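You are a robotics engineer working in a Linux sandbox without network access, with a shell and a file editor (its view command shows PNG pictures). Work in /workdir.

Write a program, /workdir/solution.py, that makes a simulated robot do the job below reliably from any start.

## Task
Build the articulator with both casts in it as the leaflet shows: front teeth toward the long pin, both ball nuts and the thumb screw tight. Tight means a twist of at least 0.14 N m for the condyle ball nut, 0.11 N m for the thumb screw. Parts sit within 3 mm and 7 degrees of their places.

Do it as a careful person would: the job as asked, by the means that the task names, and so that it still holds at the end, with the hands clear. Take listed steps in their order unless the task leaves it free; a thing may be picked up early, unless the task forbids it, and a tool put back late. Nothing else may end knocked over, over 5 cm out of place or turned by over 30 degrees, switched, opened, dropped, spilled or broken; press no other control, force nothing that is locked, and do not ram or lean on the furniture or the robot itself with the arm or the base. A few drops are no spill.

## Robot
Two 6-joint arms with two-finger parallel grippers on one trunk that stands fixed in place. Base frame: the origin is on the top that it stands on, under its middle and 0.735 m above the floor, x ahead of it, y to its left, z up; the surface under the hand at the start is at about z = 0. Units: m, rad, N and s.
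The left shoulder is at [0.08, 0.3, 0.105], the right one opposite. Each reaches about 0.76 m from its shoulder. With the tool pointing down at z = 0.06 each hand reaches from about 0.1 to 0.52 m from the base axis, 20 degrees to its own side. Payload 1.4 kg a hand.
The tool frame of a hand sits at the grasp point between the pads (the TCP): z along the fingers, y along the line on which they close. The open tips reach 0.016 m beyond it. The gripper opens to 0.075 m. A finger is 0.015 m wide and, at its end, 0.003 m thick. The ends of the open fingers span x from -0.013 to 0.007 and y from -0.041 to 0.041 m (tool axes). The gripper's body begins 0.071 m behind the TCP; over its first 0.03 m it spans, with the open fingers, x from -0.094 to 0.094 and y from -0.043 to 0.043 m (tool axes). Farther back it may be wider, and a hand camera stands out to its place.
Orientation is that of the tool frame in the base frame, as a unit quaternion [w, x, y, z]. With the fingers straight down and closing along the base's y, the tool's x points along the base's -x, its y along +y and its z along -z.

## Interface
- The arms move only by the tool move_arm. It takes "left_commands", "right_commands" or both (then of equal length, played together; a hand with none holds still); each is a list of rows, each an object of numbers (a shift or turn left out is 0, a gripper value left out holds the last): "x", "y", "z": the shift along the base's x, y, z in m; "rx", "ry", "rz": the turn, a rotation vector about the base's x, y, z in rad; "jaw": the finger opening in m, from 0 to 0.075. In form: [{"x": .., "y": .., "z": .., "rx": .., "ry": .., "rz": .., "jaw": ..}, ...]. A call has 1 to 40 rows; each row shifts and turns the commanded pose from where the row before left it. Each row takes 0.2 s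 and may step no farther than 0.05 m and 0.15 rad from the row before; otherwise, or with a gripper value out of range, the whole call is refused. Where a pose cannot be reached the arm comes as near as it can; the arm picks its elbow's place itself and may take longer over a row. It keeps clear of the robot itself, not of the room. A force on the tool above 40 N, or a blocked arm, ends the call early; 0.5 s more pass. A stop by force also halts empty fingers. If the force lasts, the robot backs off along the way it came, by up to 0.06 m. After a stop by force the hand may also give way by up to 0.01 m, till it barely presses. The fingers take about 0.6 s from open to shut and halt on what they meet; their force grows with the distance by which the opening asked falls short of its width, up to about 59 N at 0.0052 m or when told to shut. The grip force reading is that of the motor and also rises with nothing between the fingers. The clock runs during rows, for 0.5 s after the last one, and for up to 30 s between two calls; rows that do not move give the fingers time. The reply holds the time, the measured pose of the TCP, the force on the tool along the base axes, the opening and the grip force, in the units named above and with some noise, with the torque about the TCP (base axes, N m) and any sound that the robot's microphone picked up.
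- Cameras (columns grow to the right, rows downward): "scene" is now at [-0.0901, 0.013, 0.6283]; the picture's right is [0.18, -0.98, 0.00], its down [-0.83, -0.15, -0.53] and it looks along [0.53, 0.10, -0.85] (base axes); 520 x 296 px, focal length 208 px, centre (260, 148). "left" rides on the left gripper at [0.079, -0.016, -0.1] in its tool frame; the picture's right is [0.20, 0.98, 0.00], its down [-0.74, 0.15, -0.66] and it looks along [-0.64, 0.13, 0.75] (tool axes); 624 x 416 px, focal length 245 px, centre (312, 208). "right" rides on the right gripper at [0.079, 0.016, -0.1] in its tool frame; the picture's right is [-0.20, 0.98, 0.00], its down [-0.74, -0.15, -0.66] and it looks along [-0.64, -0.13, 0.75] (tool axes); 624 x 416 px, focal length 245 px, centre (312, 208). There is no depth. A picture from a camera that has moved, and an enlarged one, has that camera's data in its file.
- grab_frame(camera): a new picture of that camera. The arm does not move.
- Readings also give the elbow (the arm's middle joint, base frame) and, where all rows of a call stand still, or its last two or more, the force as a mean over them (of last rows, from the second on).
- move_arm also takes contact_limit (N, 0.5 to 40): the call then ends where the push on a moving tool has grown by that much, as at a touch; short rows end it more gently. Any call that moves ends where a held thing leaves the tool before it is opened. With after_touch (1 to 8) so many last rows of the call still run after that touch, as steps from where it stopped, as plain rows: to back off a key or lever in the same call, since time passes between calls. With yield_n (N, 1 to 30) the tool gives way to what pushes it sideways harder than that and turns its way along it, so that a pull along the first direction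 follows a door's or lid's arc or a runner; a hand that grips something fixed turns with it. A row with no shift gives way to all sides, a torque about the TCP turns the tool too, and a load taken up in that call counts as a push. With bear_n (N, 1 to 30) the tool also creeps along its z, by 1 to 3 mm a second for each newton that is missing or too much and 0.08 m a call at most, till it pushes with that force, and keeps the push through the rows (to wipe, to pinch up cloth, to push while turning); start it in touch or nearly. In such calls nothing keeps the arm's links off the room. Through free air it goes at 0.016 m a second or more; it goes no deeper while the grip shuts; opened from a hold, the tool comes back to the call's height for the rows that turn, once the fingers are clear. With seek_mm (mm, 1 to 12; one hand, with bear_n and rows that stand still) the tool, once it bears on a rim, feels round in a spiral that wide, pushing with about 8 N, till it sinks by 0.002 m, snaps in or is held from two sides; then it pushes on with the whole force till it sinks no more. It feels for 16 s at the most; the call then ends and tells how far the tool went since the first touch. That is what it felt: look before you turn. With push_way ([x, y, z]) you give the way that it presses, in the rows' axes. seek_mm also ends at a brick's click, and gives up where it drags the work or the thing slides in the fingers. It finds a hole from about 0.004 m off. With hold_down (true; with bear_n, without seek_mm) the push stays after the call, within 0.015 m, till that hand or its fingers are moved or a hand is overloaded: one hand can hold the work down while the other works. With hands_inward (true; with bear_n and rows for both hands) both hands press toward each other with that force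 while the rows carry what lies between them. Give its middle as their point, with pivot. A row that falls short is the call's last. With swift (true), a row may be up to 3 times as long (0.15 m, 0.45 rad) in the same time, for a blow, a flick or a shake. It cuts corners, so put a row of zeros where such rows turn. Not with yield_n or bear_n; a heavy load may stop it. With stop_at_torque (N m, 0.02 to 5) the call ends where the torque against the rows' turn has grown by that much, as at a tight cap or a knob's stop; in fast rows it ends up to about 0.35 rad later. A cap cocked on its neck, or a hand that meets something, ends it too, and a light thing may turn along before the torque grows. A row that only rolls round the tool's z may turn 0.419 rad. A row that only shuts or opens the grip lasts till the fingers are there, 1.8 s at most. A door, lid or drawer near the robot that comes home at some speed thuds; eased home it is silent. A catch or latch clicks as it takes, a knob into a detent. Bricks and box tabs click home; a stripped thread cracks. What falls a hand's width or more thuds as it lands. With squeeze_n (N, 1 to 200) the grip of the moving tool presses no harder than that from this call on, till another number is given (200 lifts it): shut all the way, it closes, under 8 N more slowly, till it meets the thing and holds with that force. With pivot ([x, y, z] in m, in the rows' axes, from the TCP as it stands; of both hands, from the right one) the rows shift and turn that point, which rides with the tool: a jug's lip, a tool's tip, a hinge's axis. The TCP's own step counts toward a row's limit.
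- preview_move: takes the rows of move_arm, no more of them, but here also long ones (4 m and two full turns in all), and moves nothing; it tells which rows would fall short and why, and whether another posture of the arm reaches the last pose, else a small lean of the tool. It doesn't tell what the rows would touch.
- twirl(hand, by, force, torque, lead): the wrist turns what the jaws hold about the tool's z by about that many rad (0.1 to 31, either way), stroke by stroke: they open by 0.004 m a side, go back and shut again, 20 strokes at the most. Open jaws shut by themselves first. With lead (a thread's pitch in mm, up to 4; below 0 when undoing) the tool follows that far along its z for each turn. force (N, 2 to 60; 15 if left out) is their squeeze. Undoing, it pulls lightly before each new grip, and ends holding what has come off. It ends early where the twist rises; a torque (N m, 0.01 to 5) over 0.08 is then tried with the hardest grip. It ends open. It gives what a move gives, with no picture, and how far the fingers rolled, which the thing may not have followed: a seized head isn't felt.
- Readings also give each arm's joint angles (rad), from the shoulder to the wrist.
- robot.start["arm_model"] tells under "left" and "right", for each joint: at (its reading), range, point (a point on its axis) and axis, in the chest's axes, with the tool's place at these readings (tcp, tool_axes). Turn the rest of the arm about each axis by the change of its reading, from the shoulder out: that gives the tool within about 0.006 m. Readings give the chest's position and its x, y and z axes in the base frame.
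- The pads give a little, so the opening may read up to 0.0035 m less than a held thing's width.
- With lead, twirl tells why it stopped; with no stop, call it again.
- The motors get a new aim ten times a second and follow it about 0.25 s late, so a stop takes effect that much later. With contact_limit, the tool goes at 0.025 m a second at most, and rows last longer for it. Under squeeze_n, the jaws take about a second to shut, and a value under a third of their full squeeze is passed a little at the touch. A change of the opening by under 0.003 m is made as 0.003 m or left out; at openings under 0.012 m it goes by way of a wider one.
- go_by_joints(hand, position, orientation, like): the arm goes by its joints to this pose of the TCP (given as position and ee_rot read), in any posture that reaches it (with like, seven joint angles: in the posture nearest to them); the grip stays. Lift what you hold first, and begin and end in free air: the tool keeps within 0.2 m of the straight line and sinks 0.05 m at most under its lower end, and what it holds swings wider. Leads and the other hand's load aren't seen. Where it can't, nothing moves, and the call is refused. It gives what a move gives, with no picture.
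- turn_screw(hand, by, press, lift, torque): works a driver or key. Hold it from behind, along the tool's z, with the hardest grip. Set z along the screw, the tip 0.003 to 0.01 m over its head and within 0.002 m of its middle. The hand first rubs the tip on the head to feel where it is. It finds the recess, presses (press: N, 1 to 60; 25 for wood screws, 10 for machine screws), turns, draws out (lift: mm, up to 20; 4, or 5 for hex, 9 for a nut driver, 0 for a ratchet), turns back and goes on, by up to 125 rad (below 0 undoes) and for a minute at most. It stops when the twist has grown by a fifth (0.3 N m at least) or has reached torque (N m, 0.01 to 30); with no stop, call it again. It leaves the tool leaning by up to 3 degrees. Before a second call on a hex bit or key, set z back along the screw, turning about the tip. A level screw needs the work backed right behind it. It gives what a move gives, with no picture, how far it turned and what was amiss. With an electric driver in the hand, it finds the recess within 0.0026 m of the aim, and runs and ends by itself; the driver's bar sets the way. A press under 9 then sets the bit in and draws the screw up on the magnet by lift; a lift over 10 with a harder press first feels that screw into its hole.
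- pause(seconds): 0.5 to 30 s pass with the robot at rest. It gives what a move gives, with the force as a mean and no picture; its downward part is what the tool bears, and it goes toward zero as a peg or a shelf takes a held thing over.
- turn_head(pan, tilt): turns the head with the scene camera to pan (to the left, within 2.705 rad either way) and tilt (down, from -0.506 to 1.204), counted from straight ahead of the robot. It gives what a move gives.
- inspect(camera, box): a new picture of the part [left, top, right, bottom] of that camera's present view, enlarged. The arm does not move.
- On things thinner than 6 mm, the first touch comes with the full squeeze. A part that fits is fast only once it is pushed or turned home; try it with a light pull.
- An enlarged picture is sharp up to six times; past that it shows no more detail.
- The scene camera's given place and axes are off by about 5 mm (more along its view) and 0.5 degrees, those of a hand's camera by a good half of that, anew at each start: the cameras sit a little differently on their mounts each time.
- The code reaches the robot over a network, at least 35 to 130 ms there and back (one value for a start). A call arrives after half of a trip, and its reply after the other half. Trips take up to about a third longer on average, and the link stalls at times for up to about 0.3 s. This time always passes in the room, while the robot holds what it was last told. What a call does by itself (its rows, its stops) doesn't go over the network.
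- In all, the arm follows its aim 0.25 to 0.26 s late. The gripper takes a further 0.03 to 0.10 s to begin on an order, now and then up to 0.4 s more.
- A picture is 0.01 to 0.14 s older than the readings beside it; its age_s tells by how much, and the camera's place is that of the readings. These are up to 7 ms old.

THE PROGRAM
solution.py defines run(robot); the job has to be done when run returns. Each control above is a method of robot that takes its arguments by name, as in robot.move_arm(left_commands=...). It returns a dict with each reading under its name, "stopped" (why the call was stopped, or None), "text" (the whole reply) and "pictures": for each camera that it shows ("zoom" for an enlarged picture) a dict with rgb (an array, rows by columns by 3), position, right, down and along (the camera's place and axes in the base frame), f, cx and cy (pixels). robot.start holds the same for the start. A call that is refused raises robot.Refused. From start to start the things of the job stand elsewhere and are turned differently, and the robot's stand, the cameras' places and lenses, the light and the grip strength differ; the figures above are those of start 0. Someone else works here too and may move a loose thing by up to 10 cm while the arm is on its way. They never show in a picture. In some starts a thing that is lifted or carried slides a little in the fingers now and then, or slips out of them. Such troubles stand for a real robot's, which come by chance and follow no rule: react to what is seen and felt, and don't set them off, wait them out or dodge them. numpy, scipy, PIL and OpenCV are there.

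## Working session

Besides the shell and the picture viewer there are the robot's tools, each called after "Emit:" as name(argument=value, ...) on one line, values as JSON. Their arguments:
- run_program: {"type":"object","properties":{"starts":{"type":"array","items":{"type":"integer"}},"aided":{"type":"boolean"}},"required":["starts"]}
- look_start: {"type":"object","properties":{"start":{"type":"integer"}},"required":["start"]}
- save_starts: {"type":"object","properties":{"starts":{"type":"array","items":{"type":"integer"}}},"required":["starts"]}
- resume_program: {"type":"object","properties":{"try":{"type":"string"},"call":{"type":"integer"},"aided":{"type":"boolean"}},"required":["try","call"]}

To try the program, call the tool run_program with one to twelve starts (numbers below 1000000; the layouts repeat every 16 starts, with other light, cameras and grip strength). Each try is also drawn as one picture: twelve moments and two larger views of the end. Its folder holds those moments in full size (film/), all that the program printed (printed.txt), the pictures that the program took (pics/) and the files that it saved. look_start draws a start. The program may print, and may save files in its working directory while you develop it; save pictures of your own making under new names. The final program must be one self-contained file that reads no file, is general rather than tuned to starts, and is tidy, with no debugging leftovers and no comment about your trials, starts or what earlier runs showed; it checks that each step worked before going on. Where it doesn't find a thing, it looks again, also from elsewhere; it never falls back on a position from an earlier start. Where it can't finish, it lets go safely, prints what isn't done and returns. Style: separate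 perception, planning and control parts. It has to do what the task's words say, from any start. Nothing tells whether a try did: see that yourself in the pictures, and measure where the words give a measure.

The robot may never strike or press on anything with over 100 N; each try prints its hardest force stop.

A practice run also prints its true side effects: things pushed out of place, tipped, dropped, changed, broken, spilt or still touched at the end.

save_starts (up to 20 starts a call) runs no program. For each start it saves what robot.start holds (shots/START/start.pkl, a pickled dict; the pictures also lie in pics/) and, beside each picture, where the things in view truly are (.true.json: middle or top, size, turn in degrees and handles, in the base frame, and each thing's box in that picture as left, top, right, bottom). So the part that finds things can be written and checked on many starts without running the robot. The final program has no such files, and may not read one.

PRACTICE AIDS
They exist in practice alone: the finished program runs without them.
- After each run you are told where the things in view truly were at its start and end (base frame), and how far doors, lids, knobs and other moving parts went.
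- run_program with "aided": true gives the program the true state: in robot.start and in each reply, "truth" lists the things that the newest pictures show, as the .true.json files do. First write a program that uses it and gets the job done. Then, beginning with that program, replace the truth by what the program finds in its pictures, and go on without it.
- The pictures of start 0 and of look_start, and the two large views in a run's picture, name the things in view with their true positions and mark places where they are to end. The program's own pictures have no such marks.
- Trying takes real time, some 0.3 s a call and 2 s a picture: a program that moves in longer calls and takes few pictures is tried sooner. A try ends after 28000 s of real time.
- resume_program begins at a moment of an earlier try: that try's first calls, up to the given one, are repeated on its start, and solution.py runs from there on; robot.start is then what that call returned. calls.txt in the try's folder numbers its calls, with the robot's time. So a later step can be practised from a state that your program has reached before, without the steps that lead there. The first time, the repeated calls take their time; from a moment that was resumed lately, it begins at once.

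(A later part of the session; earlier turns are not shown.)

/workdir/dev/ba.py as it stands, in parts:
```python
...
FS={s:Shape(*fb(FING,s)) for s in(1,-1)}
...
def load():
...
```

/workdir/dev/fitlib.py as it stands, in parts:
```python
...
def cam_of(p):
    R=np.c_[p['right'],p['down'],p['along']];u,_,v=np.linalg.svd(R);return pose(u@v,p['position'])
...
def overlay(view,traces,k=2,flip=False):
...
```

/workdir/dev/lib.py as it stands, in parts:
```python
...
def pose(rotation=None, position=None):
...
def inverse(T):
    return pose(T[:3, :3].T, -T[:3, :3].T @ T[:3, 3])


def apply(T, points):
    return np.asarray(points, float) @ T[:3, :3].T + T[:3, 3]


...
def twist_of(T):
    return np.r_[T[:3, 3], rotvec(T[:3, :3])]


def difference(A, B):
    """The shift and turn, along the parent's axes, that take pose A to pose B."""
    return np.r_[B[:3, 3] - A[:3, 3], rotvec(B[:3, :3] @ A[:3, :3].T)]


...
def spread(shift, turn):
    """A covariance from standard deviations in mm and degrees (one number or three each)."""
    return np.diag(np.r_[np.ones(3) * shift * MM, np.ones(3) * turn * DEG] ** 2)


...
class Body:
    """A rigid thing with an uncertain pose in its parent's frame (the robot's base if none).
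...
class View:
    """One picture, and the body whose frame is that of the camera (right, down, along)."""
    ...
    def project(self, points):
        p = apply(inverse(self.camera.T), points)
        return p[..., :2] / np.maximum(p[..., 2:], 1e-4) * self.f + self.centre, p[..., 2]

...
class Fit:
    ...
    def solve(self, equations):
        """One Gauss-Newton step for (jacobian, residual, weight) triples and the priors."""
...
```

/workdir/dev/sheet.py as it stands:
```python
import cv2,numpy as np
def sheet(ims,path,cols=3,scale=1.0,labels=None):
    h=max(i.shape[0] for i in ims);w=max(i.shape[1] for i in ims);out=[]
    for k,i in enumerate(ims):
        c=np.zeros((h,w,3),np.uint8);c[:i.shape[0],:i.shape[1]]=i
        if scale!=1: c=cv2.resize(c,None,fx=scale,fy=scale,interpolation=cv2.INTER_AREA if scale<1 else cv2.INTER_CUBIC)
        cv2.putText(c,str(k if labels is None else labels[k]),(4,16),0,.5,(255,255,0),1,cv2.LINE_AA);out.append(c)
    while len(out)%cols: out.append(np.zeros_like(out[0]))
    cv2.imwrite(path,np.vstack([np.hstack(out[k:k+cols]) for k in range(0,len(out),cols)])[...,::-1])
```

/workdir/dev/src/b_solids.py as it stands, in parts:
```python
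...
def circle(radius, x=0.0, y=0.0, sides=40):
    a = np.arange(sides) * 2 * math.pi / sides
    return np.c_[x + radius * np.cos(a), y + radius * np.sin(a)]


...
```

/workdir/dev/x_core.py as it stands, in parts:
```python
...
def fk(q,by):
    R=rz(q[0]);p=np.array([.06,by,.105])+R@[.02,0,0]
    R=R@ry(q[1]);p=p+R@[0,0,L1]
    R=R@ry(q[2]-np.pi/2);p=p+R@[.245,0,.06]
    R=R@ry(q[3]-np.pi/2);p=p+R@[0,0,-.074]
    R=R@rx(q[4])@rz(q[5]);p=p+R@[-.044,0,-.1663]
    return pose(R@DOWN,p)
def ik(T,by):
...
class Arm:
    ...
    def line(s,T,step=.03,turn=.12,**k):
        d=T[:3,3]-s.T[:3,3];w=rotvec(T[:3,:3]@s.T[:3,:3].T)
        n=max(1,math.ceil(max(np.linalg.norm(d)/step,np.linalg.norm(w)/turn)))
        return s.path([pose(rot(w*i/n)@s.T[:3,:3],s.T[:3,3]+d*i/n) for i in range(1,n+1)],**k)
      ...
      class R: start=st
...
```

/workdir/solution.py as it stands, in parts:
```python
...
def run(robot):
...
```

View /workdir/pics/a.png

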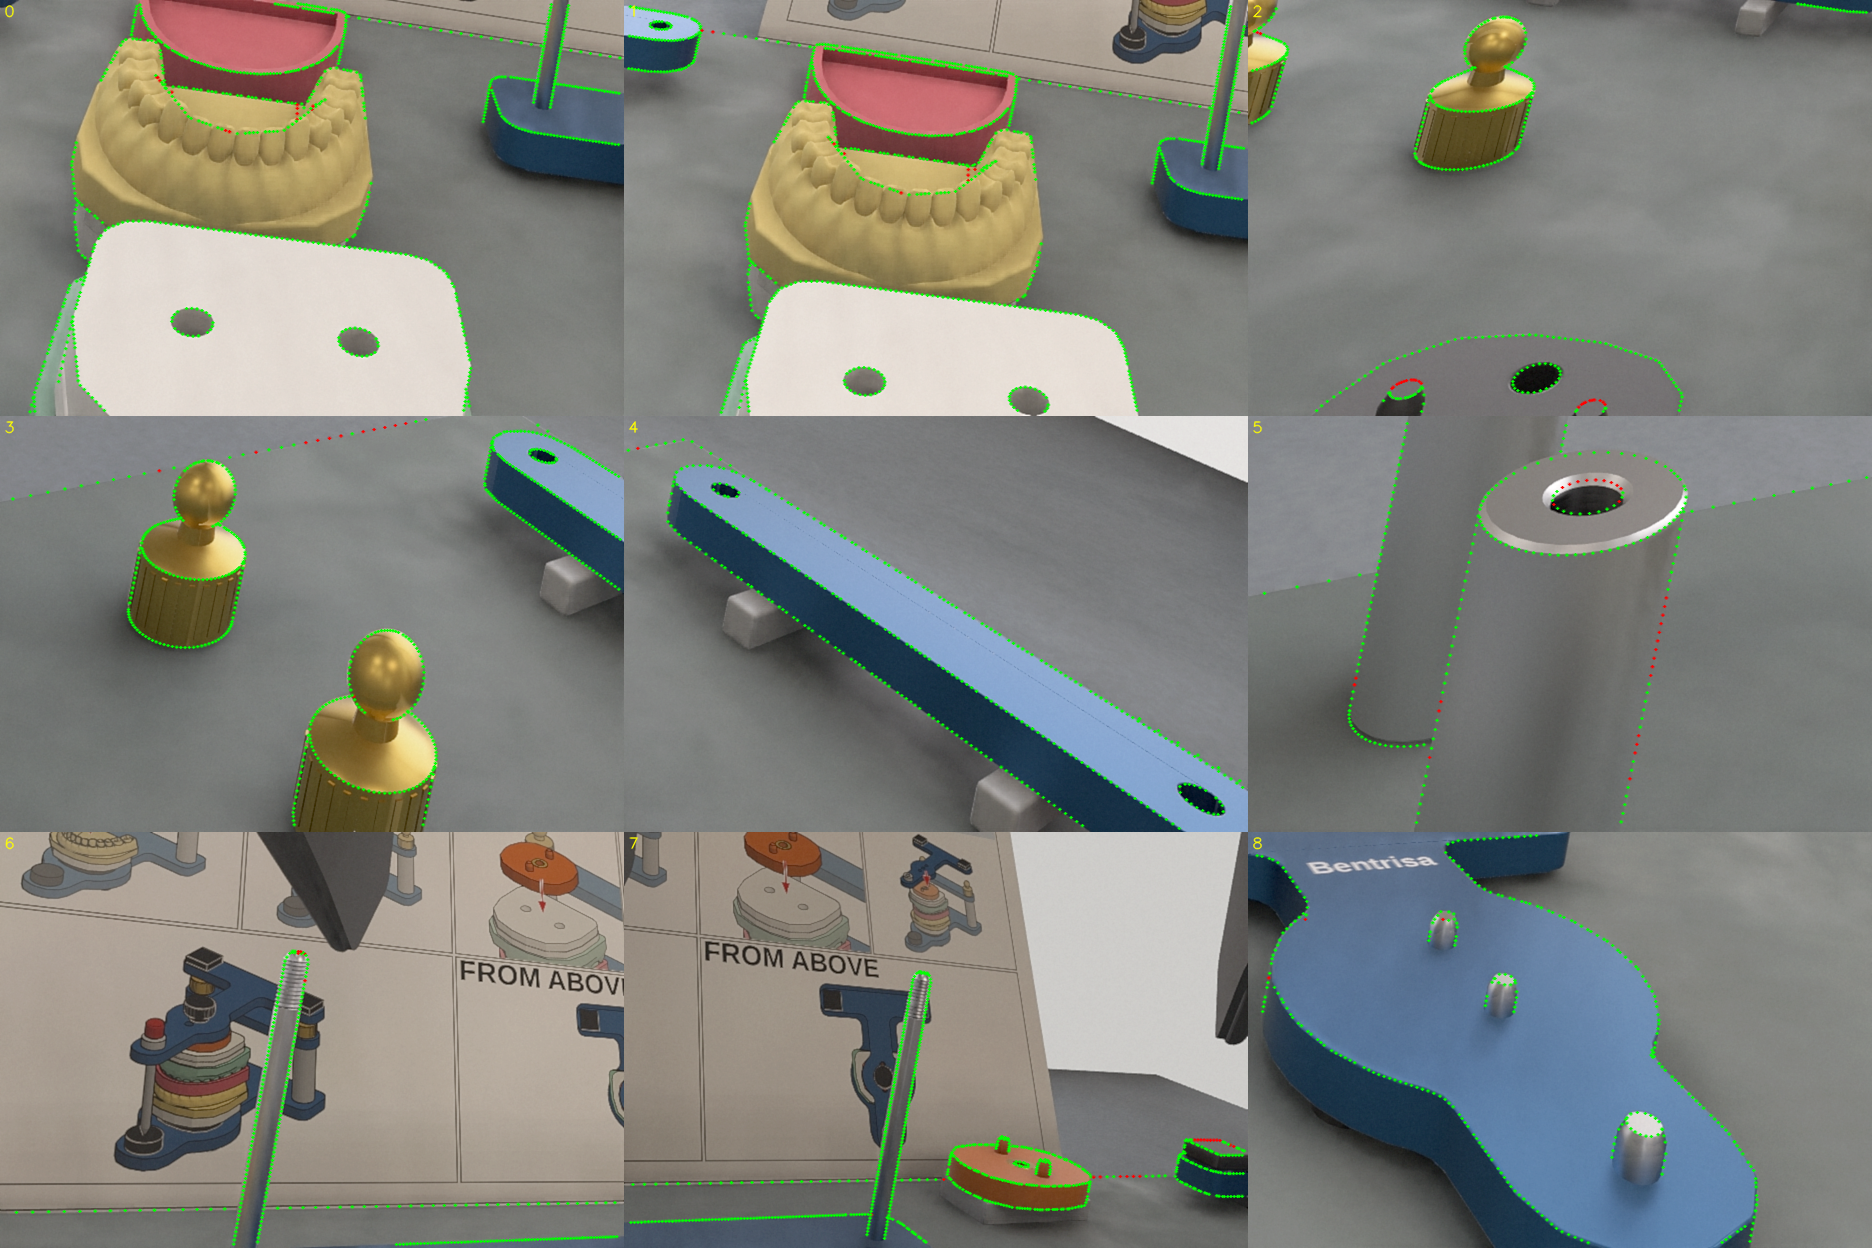

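View /workdir/pics/b.png

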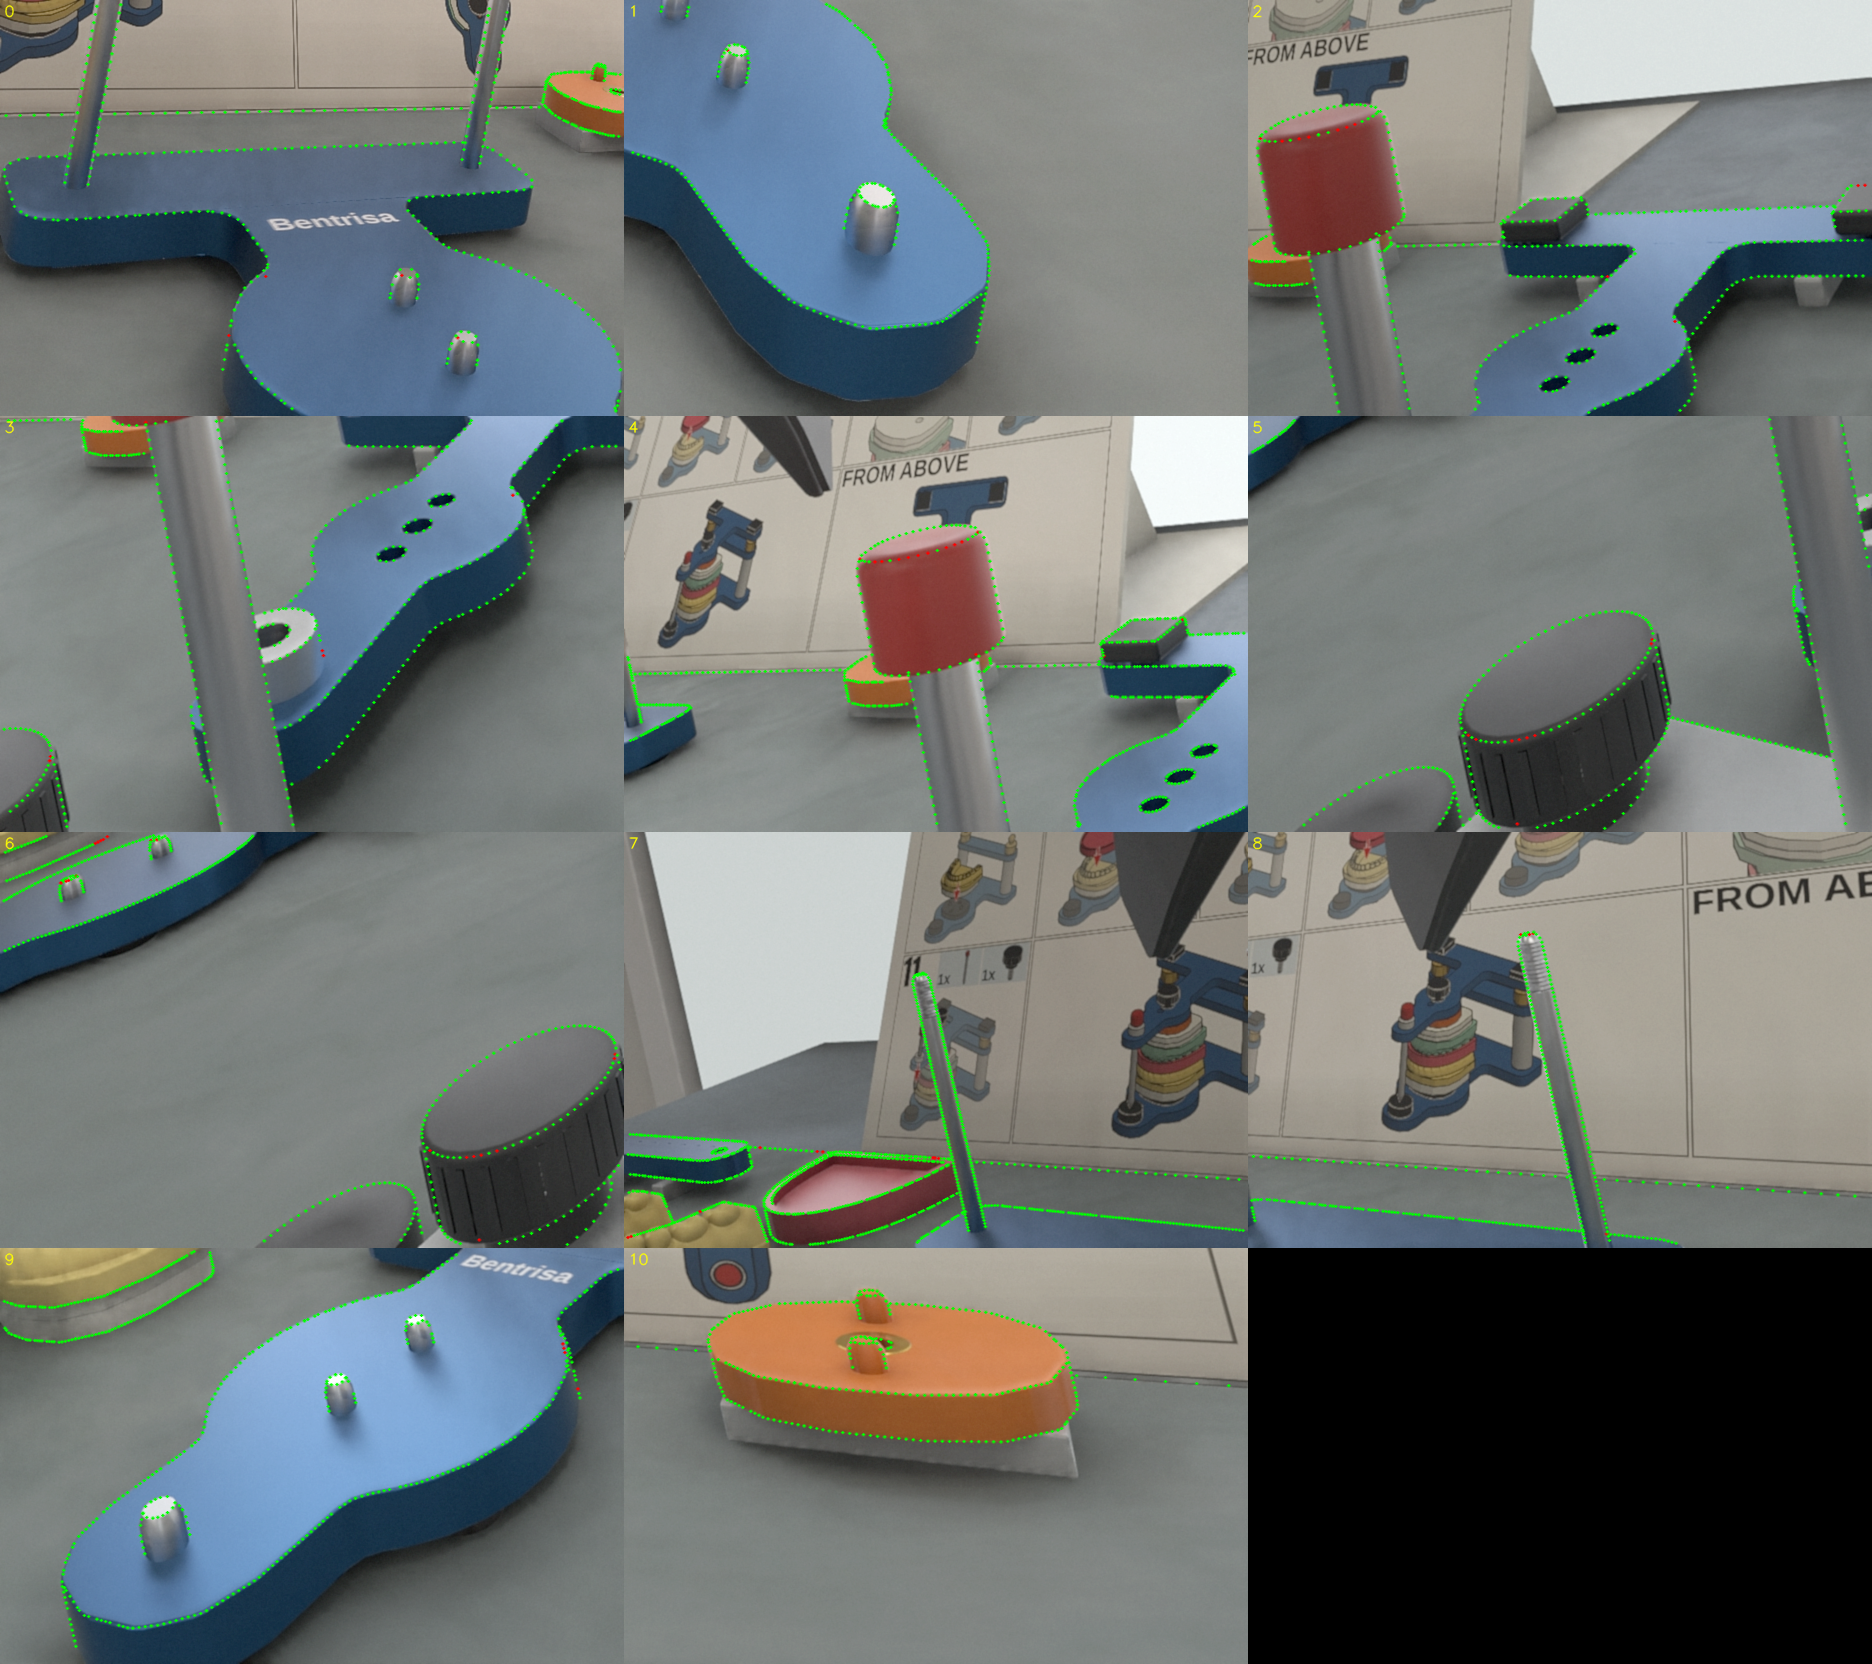

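```bash
cd /workdir/dev; export OMP_NUM_THREADS=1 OPENBLAS_NUM_THREADS=1; cat > kin1.py <<'E'
from ba import *
import x_core as X
runs=load();H=pickle.load(open('hands.pkl','rb'));out=[]
for B,shots in runs:
    for side in('left','right'):
        by=.3 if side=='left' else -.3
        for S in shots:
            if S.side!=side: continue
            a=X.ik(S.read,by);b=X.ik(H[S.name],by);out.append((S.name,side,S.read,H[S.name]))
            print(S.name.ljust(5),side[0],a.round(2),np.degrees(b-a).round(2),(difference(S.read,H[S.name])*[1e3,1e3,1e3,57.3,57.3,57.3]).round(1))
pickle.dump(out,open('kin_data.pkl','wb'))
E
python3 kin1.py
```

```text
0:0   l [ 0.41  0.07  1.82  1.18 -0.04 -0.41] [ 1.08 -2.53  2.47 -3.22 -1.86 -2.19] [ 2.1  2.3 -0.3 -0.1 -3.8 -1.3]
0:1   l [ 0.25  0.35  1.49  1.23 -0.02 -0.25] [ 0.76 -2.63  3.27 -3.94 -1.62 -1.73] [ 2.4  1.8  0.  -0.5 -3.6 -1.1]
0:2   l [-0.28  0.06  1.8   1.2   0.03  0.28] [-0.73 -2.24  2.53 -3.02 -1.08 -0.53] [-0.8 -6.2 -1.5 -1.7 -2.3 -1.4]
0:3   l [ 0.59  0.08  1.8   1.35 -0.34 -1.84] [ 1.75 -3.01  2.99 -3.41 -2.03 -2.73] [ 1.6  3.6  1.5  0.7 -4.8 -0.7]
0:4   l [ 0.41  0.33  1.54  1.28 -0.35 -1.64] [ 1.12 -3.37  4.05 -4.31 -1.75 -2.01] [ 1.5  2.5  2.8  0.2 -4.7 -0.8]
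0:5   l [-0.09 -0.12  2.01  1.1  -0.32 -1.1 ] [-0.86 -3.12  2.47 -2.97 -0.7  -0.35] [ 0.8 -6.   2.6 -1.  -3.7 -1.3]
0:6   l [ 0.31 -0.13  2.02  1.03  0.28  0.89] [ 1.63 -2.7   2.04 -2.78 -2.77 -2.87] [ 0.3  0.9  2.5 -1.  -3.2 -1.8]
0:7   l [0.14 0.19 1.71 1.07 0.31 1.06] [ 1.11 -2.72  2.91 -3.49 -2.26 -2.18] [-0.1  0.7  2.2 -1.4 -2.9 -1.4]
0:8   l [-0.48  0.09  1.79  1.32  0.34  1.71] [-0.69 -2.32  2.6  -2.75 -1.6  -0.23] [-4.  -7.2 -1.  -2.5 -1.4 -0.8]
0:9   l [-0.71  0.14  1.54  1.22  0.09  0.35] [-1.58 -1.26  1.88 -2.72 -0.15  0.27] [-3.7 -9.6 -1.1 -1.6 -1.5 -1.4]
0:10  l [-0.43  0.05  1.69  1.15 -0.35 -0.93] [-1.71 -2.66  2.85 -3.86 -0.05  0.29] [-2.2 -9.9  2.3 -1.6 -3.2 -1.5]
0:11  l [-0.64 -0.33  2.14  0.72 -0.03 -0.05] [-2.31 -1.8   1.28 -1.97  0.8   0.19] [-4.4 -8.5  4.1 -1.1 -2.3 -1.7]
0:12  r [ 0.28 -0.22  2.    1.02 -0.1  -0.27] [ 0.6   0.82 -0.39  0.78 -0.85  1.76] [-1.3 -1.5 -1.8 -1.7  0.9  2. ]
0:13  r [ 0.7  -0.64  2.09  1.42 -0.23 -0.67] [ 1.12  0.77  0.37  0.24 -1.02  1.34] [-0.5 -2.1 -3.  -2.1  0.4  2.1]
0:14  r [-0.07  0.02  1.77  1.25  0.34  1.28] [ 1.01 -0.4   0.68 -0.21 -0.44  1.18] [-1.3  3.7 -1.3 -0.6 -0.3  2.1]
0:15  r [-0.06 -0.5   2.03  1.51  0.33  1.26] [ 2.   -0.95  1.02 -0.78 -0.47 -0.06] [-1.1  3.8 -2.4 -0.5 -0.7  1.9]
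0:16  r [ 0.47  0.15  1.61  1.35 -0.35 -1.51] [-0.14  0.84 -0.62  1.16 -0.15  2.26] [-2.8 -2.9 -1.5 -1.1  1.9  2. ]
0:17  r [0.44 0.47 1.37 0.98 0.15 0.41] [ 0.55  1.1  -1.29  1.35 -1.01  2.01] [ 0.3 -0.1 -2.3 -1.8  0.1  2.2]
5:0   l [ 0.67 -0.06  1.95  1.19 -0.06 -0.66] [-0.65  0.52 -0.12  0.08  0.08 -1.27] [ 1.8 -0.7 -1.4 -0.1  0.4 -1.9]
5:1   l [ 0.47  0.17  1.72  1.17 -0.04 -0.47] [-0.54  0.58 -0.42  0.33  0.23 -1.29] [ 1.5 -0.7 -1.   0.1  0.5 -1.8]
5:2   l [-0.14 -0.15  2.01  1.21  0.01  0.14] [-0.4   0.71 -0.37  0.08  0.55 -1.37] [ 1.4  1.  -0.9  0.7  0.3 -1.7]
5:3   l [ 0.65  0.22  1.69  1.34 -0.33 -1.89] [-0.74  0.01  0.29 -0.31  0.04 -1.39] [ 3.2 -3.  -1.3  0.2 -0.4 -2.1]
5:4   l [ 0.11 -0.27  2.13  1.2  -0.34 -1.32] [-0.98  0.03  0.05 -0.21  0.56 -0.77] [ 1.2 -1.7 -0.4  0.7 -0.3 -1.7]
5:5   l [ 0.61 -0.32  2.18  1.    0.2   0.59] [ 0.02  0.58 -0.23  0.26 -0.28 -1.55] [-0.8 -0.3 -1.1 -0.4  0.8 -1.5]
5:6   l [ 0.36 -0.03  1.97  0.97  0.27  0.83] [-0.02  0.58 -0.48  0.45 -0.11 -1.65] [-0.8  0.2 -0.6 -0.1  1.  -1.6]
5:7   l [-0.39 -0.16  2.04  1.28  0.35  1.61] [ 0.15  0.2   0.17 -0.15  0.32 -2.02] [-1.1  2.1 -1.4  0.6  0.7 -1.8]
5:8   l [-0.64 -0.07  1.75  1.21  0.07  0.28] [-0.4   0.76 -0.4   0.29  1.06 -1.53] [ 1.9  1.5 -1.5  1.6 -0.2 -1.6]
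5:9   l [-0.29 -0.1   1.83  1.21 -0.39 -1.07] [-1.07  0.12  0.04 -0.23  1.1  -0.91] [ 0.7 -1.8 -1.1  1.1 -0.8 -1.7]
5:10  l [-0.5  -0.54  2.26  0.82 -0.11 -0.16] [-1.06  0.57 -0.03 -0.18  1.4  -1.38] [ 1.4  0.1 -1.9  1.8 -0.7 -1.4]
5:11  r [ 0.47 -0.11  1.91  1.04 -0.15 -0.45] [-1.18  0.52 -0.01  0.74  0.49 -3.6 ] [-0.6 -2.4 -2.7  1.   1.3 -4.4]
5:12  r [ 0.86 -0.51  2.04  1.38 -0.26 -0.83] [-2.09 -0.41  1.    0.18  0.63 -2.62] [-0.  -4.  -3.9  0.7  0.9 -4.4]
5:13  r [0.12 0.03 1.76 1.19 0.31 1.08] [-0.23  0.33  0.14  0.6   0.22 -4.34] [-6.   0.4 -2.3  0.6  2.5 -4.3]
5:14  r [ 0.18 -0.49  2.03  1.42  0.3   1.01] [-0.14 -0.09  0.82 -0.05 -0.22 -4.67] [-5.5 -0.1 -3.5  0.2  2.1 -4.6]
5:15  r [ 0.6   0.3   1.44  1.43 -0.35 -1.65] [-1.18 -0.02  0.55  0.48  0.31 -3.69] [ 2.1 -6.4 -2.3  0.3 -0.1 -4.7]
5:16  r [0.58 0.56 1.25 1.   0.1  0.28] [-0.34  0.72 -0.48  1.37 -0.08 -4.1 ] [-4.1 -2.5 -3.7 -0.1  2.3 -4.2]
1:20  l [-0.2  -1.13  2.37  0.95 -0.12 -0.08] [-1.28 -1.26 -0.04  0.29  0.88  2.43] [-3.5 -2.3  2.4 -1.6 -0.4  0.8]
1:21  l [ 0.03 -0.46  2.31  0.51  0.44  0.41] [ 1.02 -0.42  0.18 -0.28 -1.38  1.3 ] [ 0.6  0.5  0.6 -1.8 -1.1  0.9]
1:22  l [-0.47 -0.67  2.43  0.54 -0.25 -0.21] [-0.97 -0.57  0.05  0.32  0.91  2.16] [-3.5 -1.9  0.8 -0.7  0.7  1.1]
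1:23  r [-0.39 -0.74  2.4   0.91  0.7   0.79] [-1.84 -0.13 -0.46  0.78  1.68 -2.98] [-2.   0.5  4.1  3.3  0.9 -2.8]
1:24  r [ 0.98 -0.16  2.14  0.29 -0.08 -0.07] [ 0.16 -0.84  0.59  0.32  0.44 -4.1 ] [-6.4  0.2  0.3  2.1  2.7 -2.1]
```

```bash
cd /workdir/dev; export OMP_NUM_THREADS=1 OPENBLAS_NUM_THREADS=1; cat > kin2.py <<'E'
from fitlib import *
import x_core as X, itertools
np.set_printoptions(precision=2,suppress=True,linewidth=170)
D=pickle.load(open('kin_data.pkl','rb'));U=np.array([1e3]*3+[57.3]*3)
def jac(q,by):
    T=X.fk(q,by);return np.array([difference(T,X.fk(q+1e-5*e,by))/1e-5 for e in np.eye(6)]).T
def feats(T,by):
    q=X.ik(T,by);J=jac(q,by)*U[:,None]/57.3;R=T[:3,:3];Z=np.zeros((3,3))
    s=q[1]+q[2]
    F=dict(off=J,tool=np.block([[R,Z],[Z,R]]),gain=J*(q-[0,0,1.8,1.1,0,0]),
      world=np.eye(6)[:,:3],
      flex=J[:,1:5]*[(T[0,3]-.06)/.35,np.sin(s),R[0,2]*2,R[1,2]*2])
    return F
G={}
for n,side,A,B in D: G.setdefault((n.split(':')[0],side),[]).append((A,B))
W=np.array([1,1,1,3,3,3.])
for combo in [('off',),('tool',),('off','tool'),('off','flex'),('off','gain'),('off','tool','flex'),('off','tool','gain'),('off','tool','world','flex','gain')]:
    res=[]
    for (st,side),L in G.items():
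        if len(L)<6: continue
        by=.3 if side=='left' else -.3
        Fs=[np.concatenate([feats(A,by)[k] for k in combo],1)*W[:,None] for A,B in L];y=[difference(A,B)*U*W for A,B in L];r=[]
        for i in range(len(L)):
            M=np.concatenate(Fs[:i]+Fs[i+1:]);v=np.concatenate(y[:i]+y[i+1:]);c=np.linalg.solve(M.T@M+.05*np.eye(M.shape[1]),M.T@v);r.append((y[i]-Fs[i]@c)/W)
        print(combo,st,side,np.sqrt(np.mean(np.square(r),0)),c)
for n,side,A,B in D[:18]: print(n,side,twist_of(inverse(A)@B)*U)
E
python3 kin2.py
```

```text
('off',) 0 left [2.71 4.91 2.09 0.66 0.52 0.2 ] [ 0.21 -2.49  2.6  -3.21 -1.5  -1.38]
('off',) 0 right [1.26 2.71 1.08 0.53 0.57 0.21] [ 0.37  0.14  0.3   0.29 -0.24  1.99]
('off',) 5 left [1.   1.5  0.54 0.47 0.27 0.16] [-0.44  0.42 -0.14  0.11  0.32 -1.47]
('off',) 5 right [1.35 2.83 0.96 0.26 0.26 0.18] [-0.89  0.04  0.54  0.47  0.23 -3.81]
('tool',) 0 left [3.14 5.88 1.82 2.1  2.67 0.39] [-1.   -0.98 -0.61  0.08 -1.47  1.34]
('tool',) 0 right [2.36 2.47 0.71 0.73 0.66 0.11] [-0.36 -0.53  2.23  0.66  0.39 -2.39]
('tool',) 5 left [0.83 1.33 0.57 0.52 0.22 0.16] [-1.13  0.77  1.4  -0.18  0.39  1.86]
('tool',) 5 right [3.82 4.64 0.79 0.83 0.77 0.18] [0.57 0.62 2.88 0.29 0.66 4.65]
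('off', 'tool') 0 left [3.17 5.22 2.11 0.54 0.44 0.18] [ 0.38 -2.49  2.16 -2.86 -1.7  -0.68  1.14 -0.32  1.72 -0.38  0.26  0.93]
('off', 'tool') 0 right [0.91 1.32 0.73 0.24 0.36 0.11] [ 0.31 -0.08  0.37  0.47 -0.06  1.12 -2.4  -0.18  1.31  0.74  0.03 -0.98]
('off', 'tool') 5 left [0.79 0.86 0.51 0.44 0.25 0.14] [-0.39  0.15  0.25 -0.08  0.21 -1.01 -1.78  0.68 -0.16 -0.2   0.2   0.49]
('off', 'tool') 5 right [1.79 1.4  0.73 0.28 0.26 0.17] [-0.69 -0.14 -0.08  1.23  0.16 -2.23 -1.13  0.55  4.06  0.05  0.17  1.81]
('off', 'flex') 0 left [2.82 5.08 1.94 0.67 0.53 0.2 ] [ 0.22 -2.94 -2.61 -3.16 -1.52 -1.4   0.52  5.47 -0.35 -0.08]
('off', 'flex') 0 right [1.4  2.16 1.04 0.67 0.82 0.2 ] [ 0.42  0.43  0.04  0.24 -0.4   1.94 -0.4   0.27  0.07  0.83]
('off', 'flex') 5 left [1.07 1.6  0.32 0.46 0.33 0.15] [-0.45  0.99  0.41  0.04  0.33 -1.45 -0.85 -0.59  0.3   0.09]
('off', 'flex') 5 right [1.5  2.06 0.98 0.55 0.37 0.17] [-0.85  0.12 -1.5   0.33  0.12 -3.86 -0.09  2.08  0.31  0.54]
('off', 'gain') 0 left [1.58 1.82 1.33 0.63 0.56 0.81] [ 0.19 -2.61  2.61 -3.1  -1.48 -1.38  1.69  0.67 -0.65 -1.02 -0.03  0.22]
('off', 'gain') 0 right [1.3  1.91 1.06 0.57 0.73 0.49] [ 0.65  0.08  0.34  0.23 -0.23  1.99 -1.13 -0.3  -0.09 -0.2   0.64 -0.33]
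('off', 'gain') 5 left [0.76 0.97 0.44 0.52 0.32 0.22] [-0.38  0.41 -0.14  0.14  0.33 -1.45 -0.4  -0.25 -0.03 -0.36  0.51  0.02]
('off', 'gain') 5 right [2.14 2.52 1.12 0.44 0.39 0.41] [-0.13  0.05  0.53  0.31  0.26 -3.79 -1.86  0.03  0.32  0.37 -0.27 -0.35]
('off', 'tool', 'flex') 0 left [3.32 5.02 2.04 0.69 0.53 0.21] [ 0.38 -3.07 -1.38 -3.74 -1.68 -0.67  0.97 -0.33 -1.8  -0.37  0.57  0.93  0.63  4.61 -0.4   0.63]
('off', 'tool', 'flex') 0 right [1.2  1.38 0.76 0.28 0.39 0.11] [ 0.32 -0.07 -0.19  0.29 -0.12  1.09 -2.13 -0.14  0.95  0.73  0.16 -0.99 -0.03  0.65  0.16  0.3 ]
('off', 'tool', 'flex') 5 left [1.1  0.71 0.47 0.35 0.32 0.17] [-0.4   0.46 -0.82  0.45  0.21 -1.05 -1.95  0.79  1.64 -0.23 -0.05  0.44 -0.42  0.65  0.01 -0.47]
('off', 'tool', 'flex') 5 right [1.95 1.67 0.75 0.32 0.17 0.18] [-0.69 -0.28 -1.09  0.78  0.13 -2.41 -1.91  0.99  3.48 -0.09  0.02  1.65  0.17  1.2   0.85 -0.25]
('off', 'tool', 'gain') 0 left [1.59 1.6  1.21 0.51 0.55 0.83] [ 0.31 -2.71  2.24 -2.3  -1.69 -0.84 -2.16  0.23  2.67 -0.42 -0.32  0.67  1.86  0.57 -0.97 -2.26 -1.88  0.33]
('off', 'tool', 'gain') 0 right [1.73 1.84 0.92 0.24 0.34 0.29] [ 0.18 -0.09  0.48  0.43 -0.09  1.12 -2.87 -0.25  0.99  0.73  0.19 -0.92  0.67  0.32  0.46 -0.22  0.66  0.12]
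('off', 'tool', 'gain') 5 left [0.75 0.53 0.49 0.44 0.33 0.22] [-0.33  0.18 -0.13  0.41  0.22 -0.96 -1.54  0.55  1.38 -0.17  0.09  0.53 -0.28 -0.05 -0.09 -0.76 -0.3   0.07]
('off', 'tool', 'gain') 5 right [2.75 1.69 0.74 0.33 0.26 0.24] [-0.48 -0.08  0.52  0.62  0.19 -2.15 -2.04  0.34  1.3   0.07  0.1   1.88 -0.49  0.66  0.89  0.14 -0.23 -0.05]
('off', 'tool', 'world', 'flex', 'gain') 0 left [0.73 1.21 1.13 0.43 0.38 0.33] [  0.21   0.49  -3.49  -3.59  -1.74  -0.82  -1.91   0.26   1.1   -0.37   0.09   0.62 -11.94   0.49   2.86  -1.16   4.48   0.4   -2.56   0.49   0.13  -0.35  -0.86   4.42
   0.07]
('off', 'tool', 'world', 'flex', 'gain') 0 right [1.26 1.11 0.51 0.22 0.29 0.14] [-0.12  0.29  0.03  0.77 -0.12  1.44 -1.45 -0.68  1.01  0.63  0.39 -0.92  0.95  2.13 -0.42 -0.73  0.42 -0.38  0.14  0.55  0.91  0.37 -0.22  0.97  0.09]
('off', 'tool', 'world', 'flex', 'gain') 5 left [0.73 0.87 0.43 0.28 0.19 0.24] [-0.38  0.52 -1.06  0.58  0.27 -0.98 -1.69  0.61  1.86 -0.18  0.02  0.51  0.96 -0.03  0.01 -0.75  1.02  0.03 -1.83  0.13  0.46 -0.04 -0.91  3.2   0.14]
('off', 'tool', 'world', 'flex', 'gain') 5 right [2.04 0.84 0.46 0.26 0.32 0.19] [-0.24 -0.23  0.16  0.65  0.15 -2.58 -1.6   0.85  0.92  0.24  0.35  1.92  2.84 -1.79 -0.39 -0.37  0.73 -0.02  0.34  0.11  0.87  0.37  0.13  0.07  0.06]
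0:0 left [-2.1   2.27  0.49  0.19 -3.75  1.29]
0:1 left [-2.4   1.77  0.19  0.61 -3.62  1.09]
0:2 left [ 0.94 -6.16  1.41  1.87 -2.32  1.2 ]
0:3 left [ 2.2   2.76 -2.38 -4.27 -0.96  2.31]
0:4 left [ 0.78  2.29 -3.21 -3.93 -1.4   2.26]
0:5 left [-6.38 -1.35 -0.38 -2.44 -2.19  2.3 ]
0:6 left [-1.75 -0.03 -2.01  3.76 -0.11  0.48]
0:7 left [-1.36  0.32 -1.89  3.49  0.32  0.19]
0:8 left [ 8.02  1.33 -1.82  2.32  1.91  0.08]
0:9 left [  0.45 -10.25   1.01   1.3   -1.9    1.06]
0:10 left [-9.49 -3.83  1.82 -1.98 -2.15  2.52]
0:11 left [-4.11 -9.37 -2.19  0.43 -2.48  1.75]
0:12 right [ 1.8  -1.51  1.23  0.92  0.94 -2.46]
0:13 right [ 1.51 -2.07  2.69  1.25  0.4  -2.71]
0:14 right [-2.39  2.45  2.24 -0.28  0.43 -2.12]
0:15 right [-2.2   2.33  3.33  0.1   0.23 -2.05]
0:16 right [-0.53 -3.88  1.78  1.35 -0.05 -2.61]
0:17 right [ 0.63 -0.29  2.2   0.25  1.47 -2.38]
```

```bash
cd /workdir/dev; export OMP_NUM_THREADS=1 OPENBLAS_NUM_THREADS=1; cat > grip0.py <<'E'
from ba import *
import itertools
log=pickle.load(open('/workdir/runs/006_start1/log.pkl','rb'))
BOX=[(-94,12,-45,45,-110,-60),(60,100,-36,4,-122,-82),(-80,-8,-36,36,-240,-100)]
ims=[]
for i,e in enumerate(log):
    if e.get('tag') not in('other','scene') or (e['tag']=='other' and e['wl']<.05): continue
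    p=e['full'] if e['tag']=='other' else e['zoom'][0]
    cam=Body('c',None,cam_of(p));v=View(p,cam);H=Body('h',None,e['TL'].copy(),spread(6,2.))
    F=[Body('f',FS[s],pose(None,[0,s*e['wl']/2,0]),None,H) for s in(1,-1)]
    f=Fit([View(e['zoom'][0],cam)],F,F,[H]).run()
    im=overlay(v,[],1)
    for b in BOX:
        C=np.array(list(itertools.product(b[:2],b[2:4],b[4:])))*MM;u=v.project(apply(H.T,C))[0]
        for a,c in itertools.combinations(range(8),2):
            if (C[a]!=C[c]).sum()==1: cv2.line(im,tuple(u[a].astype(int)),tuple(u[c].astype(int)),(0,255,0),1,cv2.LINE_AA)
    for b in F:
        for q in v.project(apply(b.T,b.shape.cloud))[0]: cv2.circle(im,tuple(q.astype(int)),0,(255,0,0))
    ims.append(im[::-1,::-1].copy() if e['tag']=='other' else im)
sheet(ims[0::2]+ims[1::2],'/workdir/pics/a.png',4,1)
for s in (0,1,2,3):
  for t in json.load(open(f'/workdir/shots/{s}/pics/000_scene.true.json'))['things']:
    if 'leaflet' in t['name'] or 'board' in t['name'] or 'card' in t['name']: print(t)
E
python3 grip0.py
```

```text
{'name': 'articulator work board', 'centre': [0.366, 0.074, 0.019], 'size': [0.8, 0.3, 0.038], 'yaw': -96.0, 'tilt': 0, 'foot_top_z': [0.0, 0.038], 'box': [169, 88, 381, 201]}
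{'name': 'articulator work board', 'centre': [0.366, 0.087, 0.019], 'size': [0.8, 0.3, 0.038], 'yaw': -95.0, 'tilt': 0, 'foot_top_z': [0.0, 0.038], 'box': [129, 84, 372, 188]}
{'name': 'articulator work board', 'centre': [0.371, 0.043, 0.019], 'size': [0.8, 0.3, 0.038], 'yaw': -100.0, 'tilt': 0, 'foot_top_z': [0.0, 0.038], 'box': [167, 85, 367, 185]}
```

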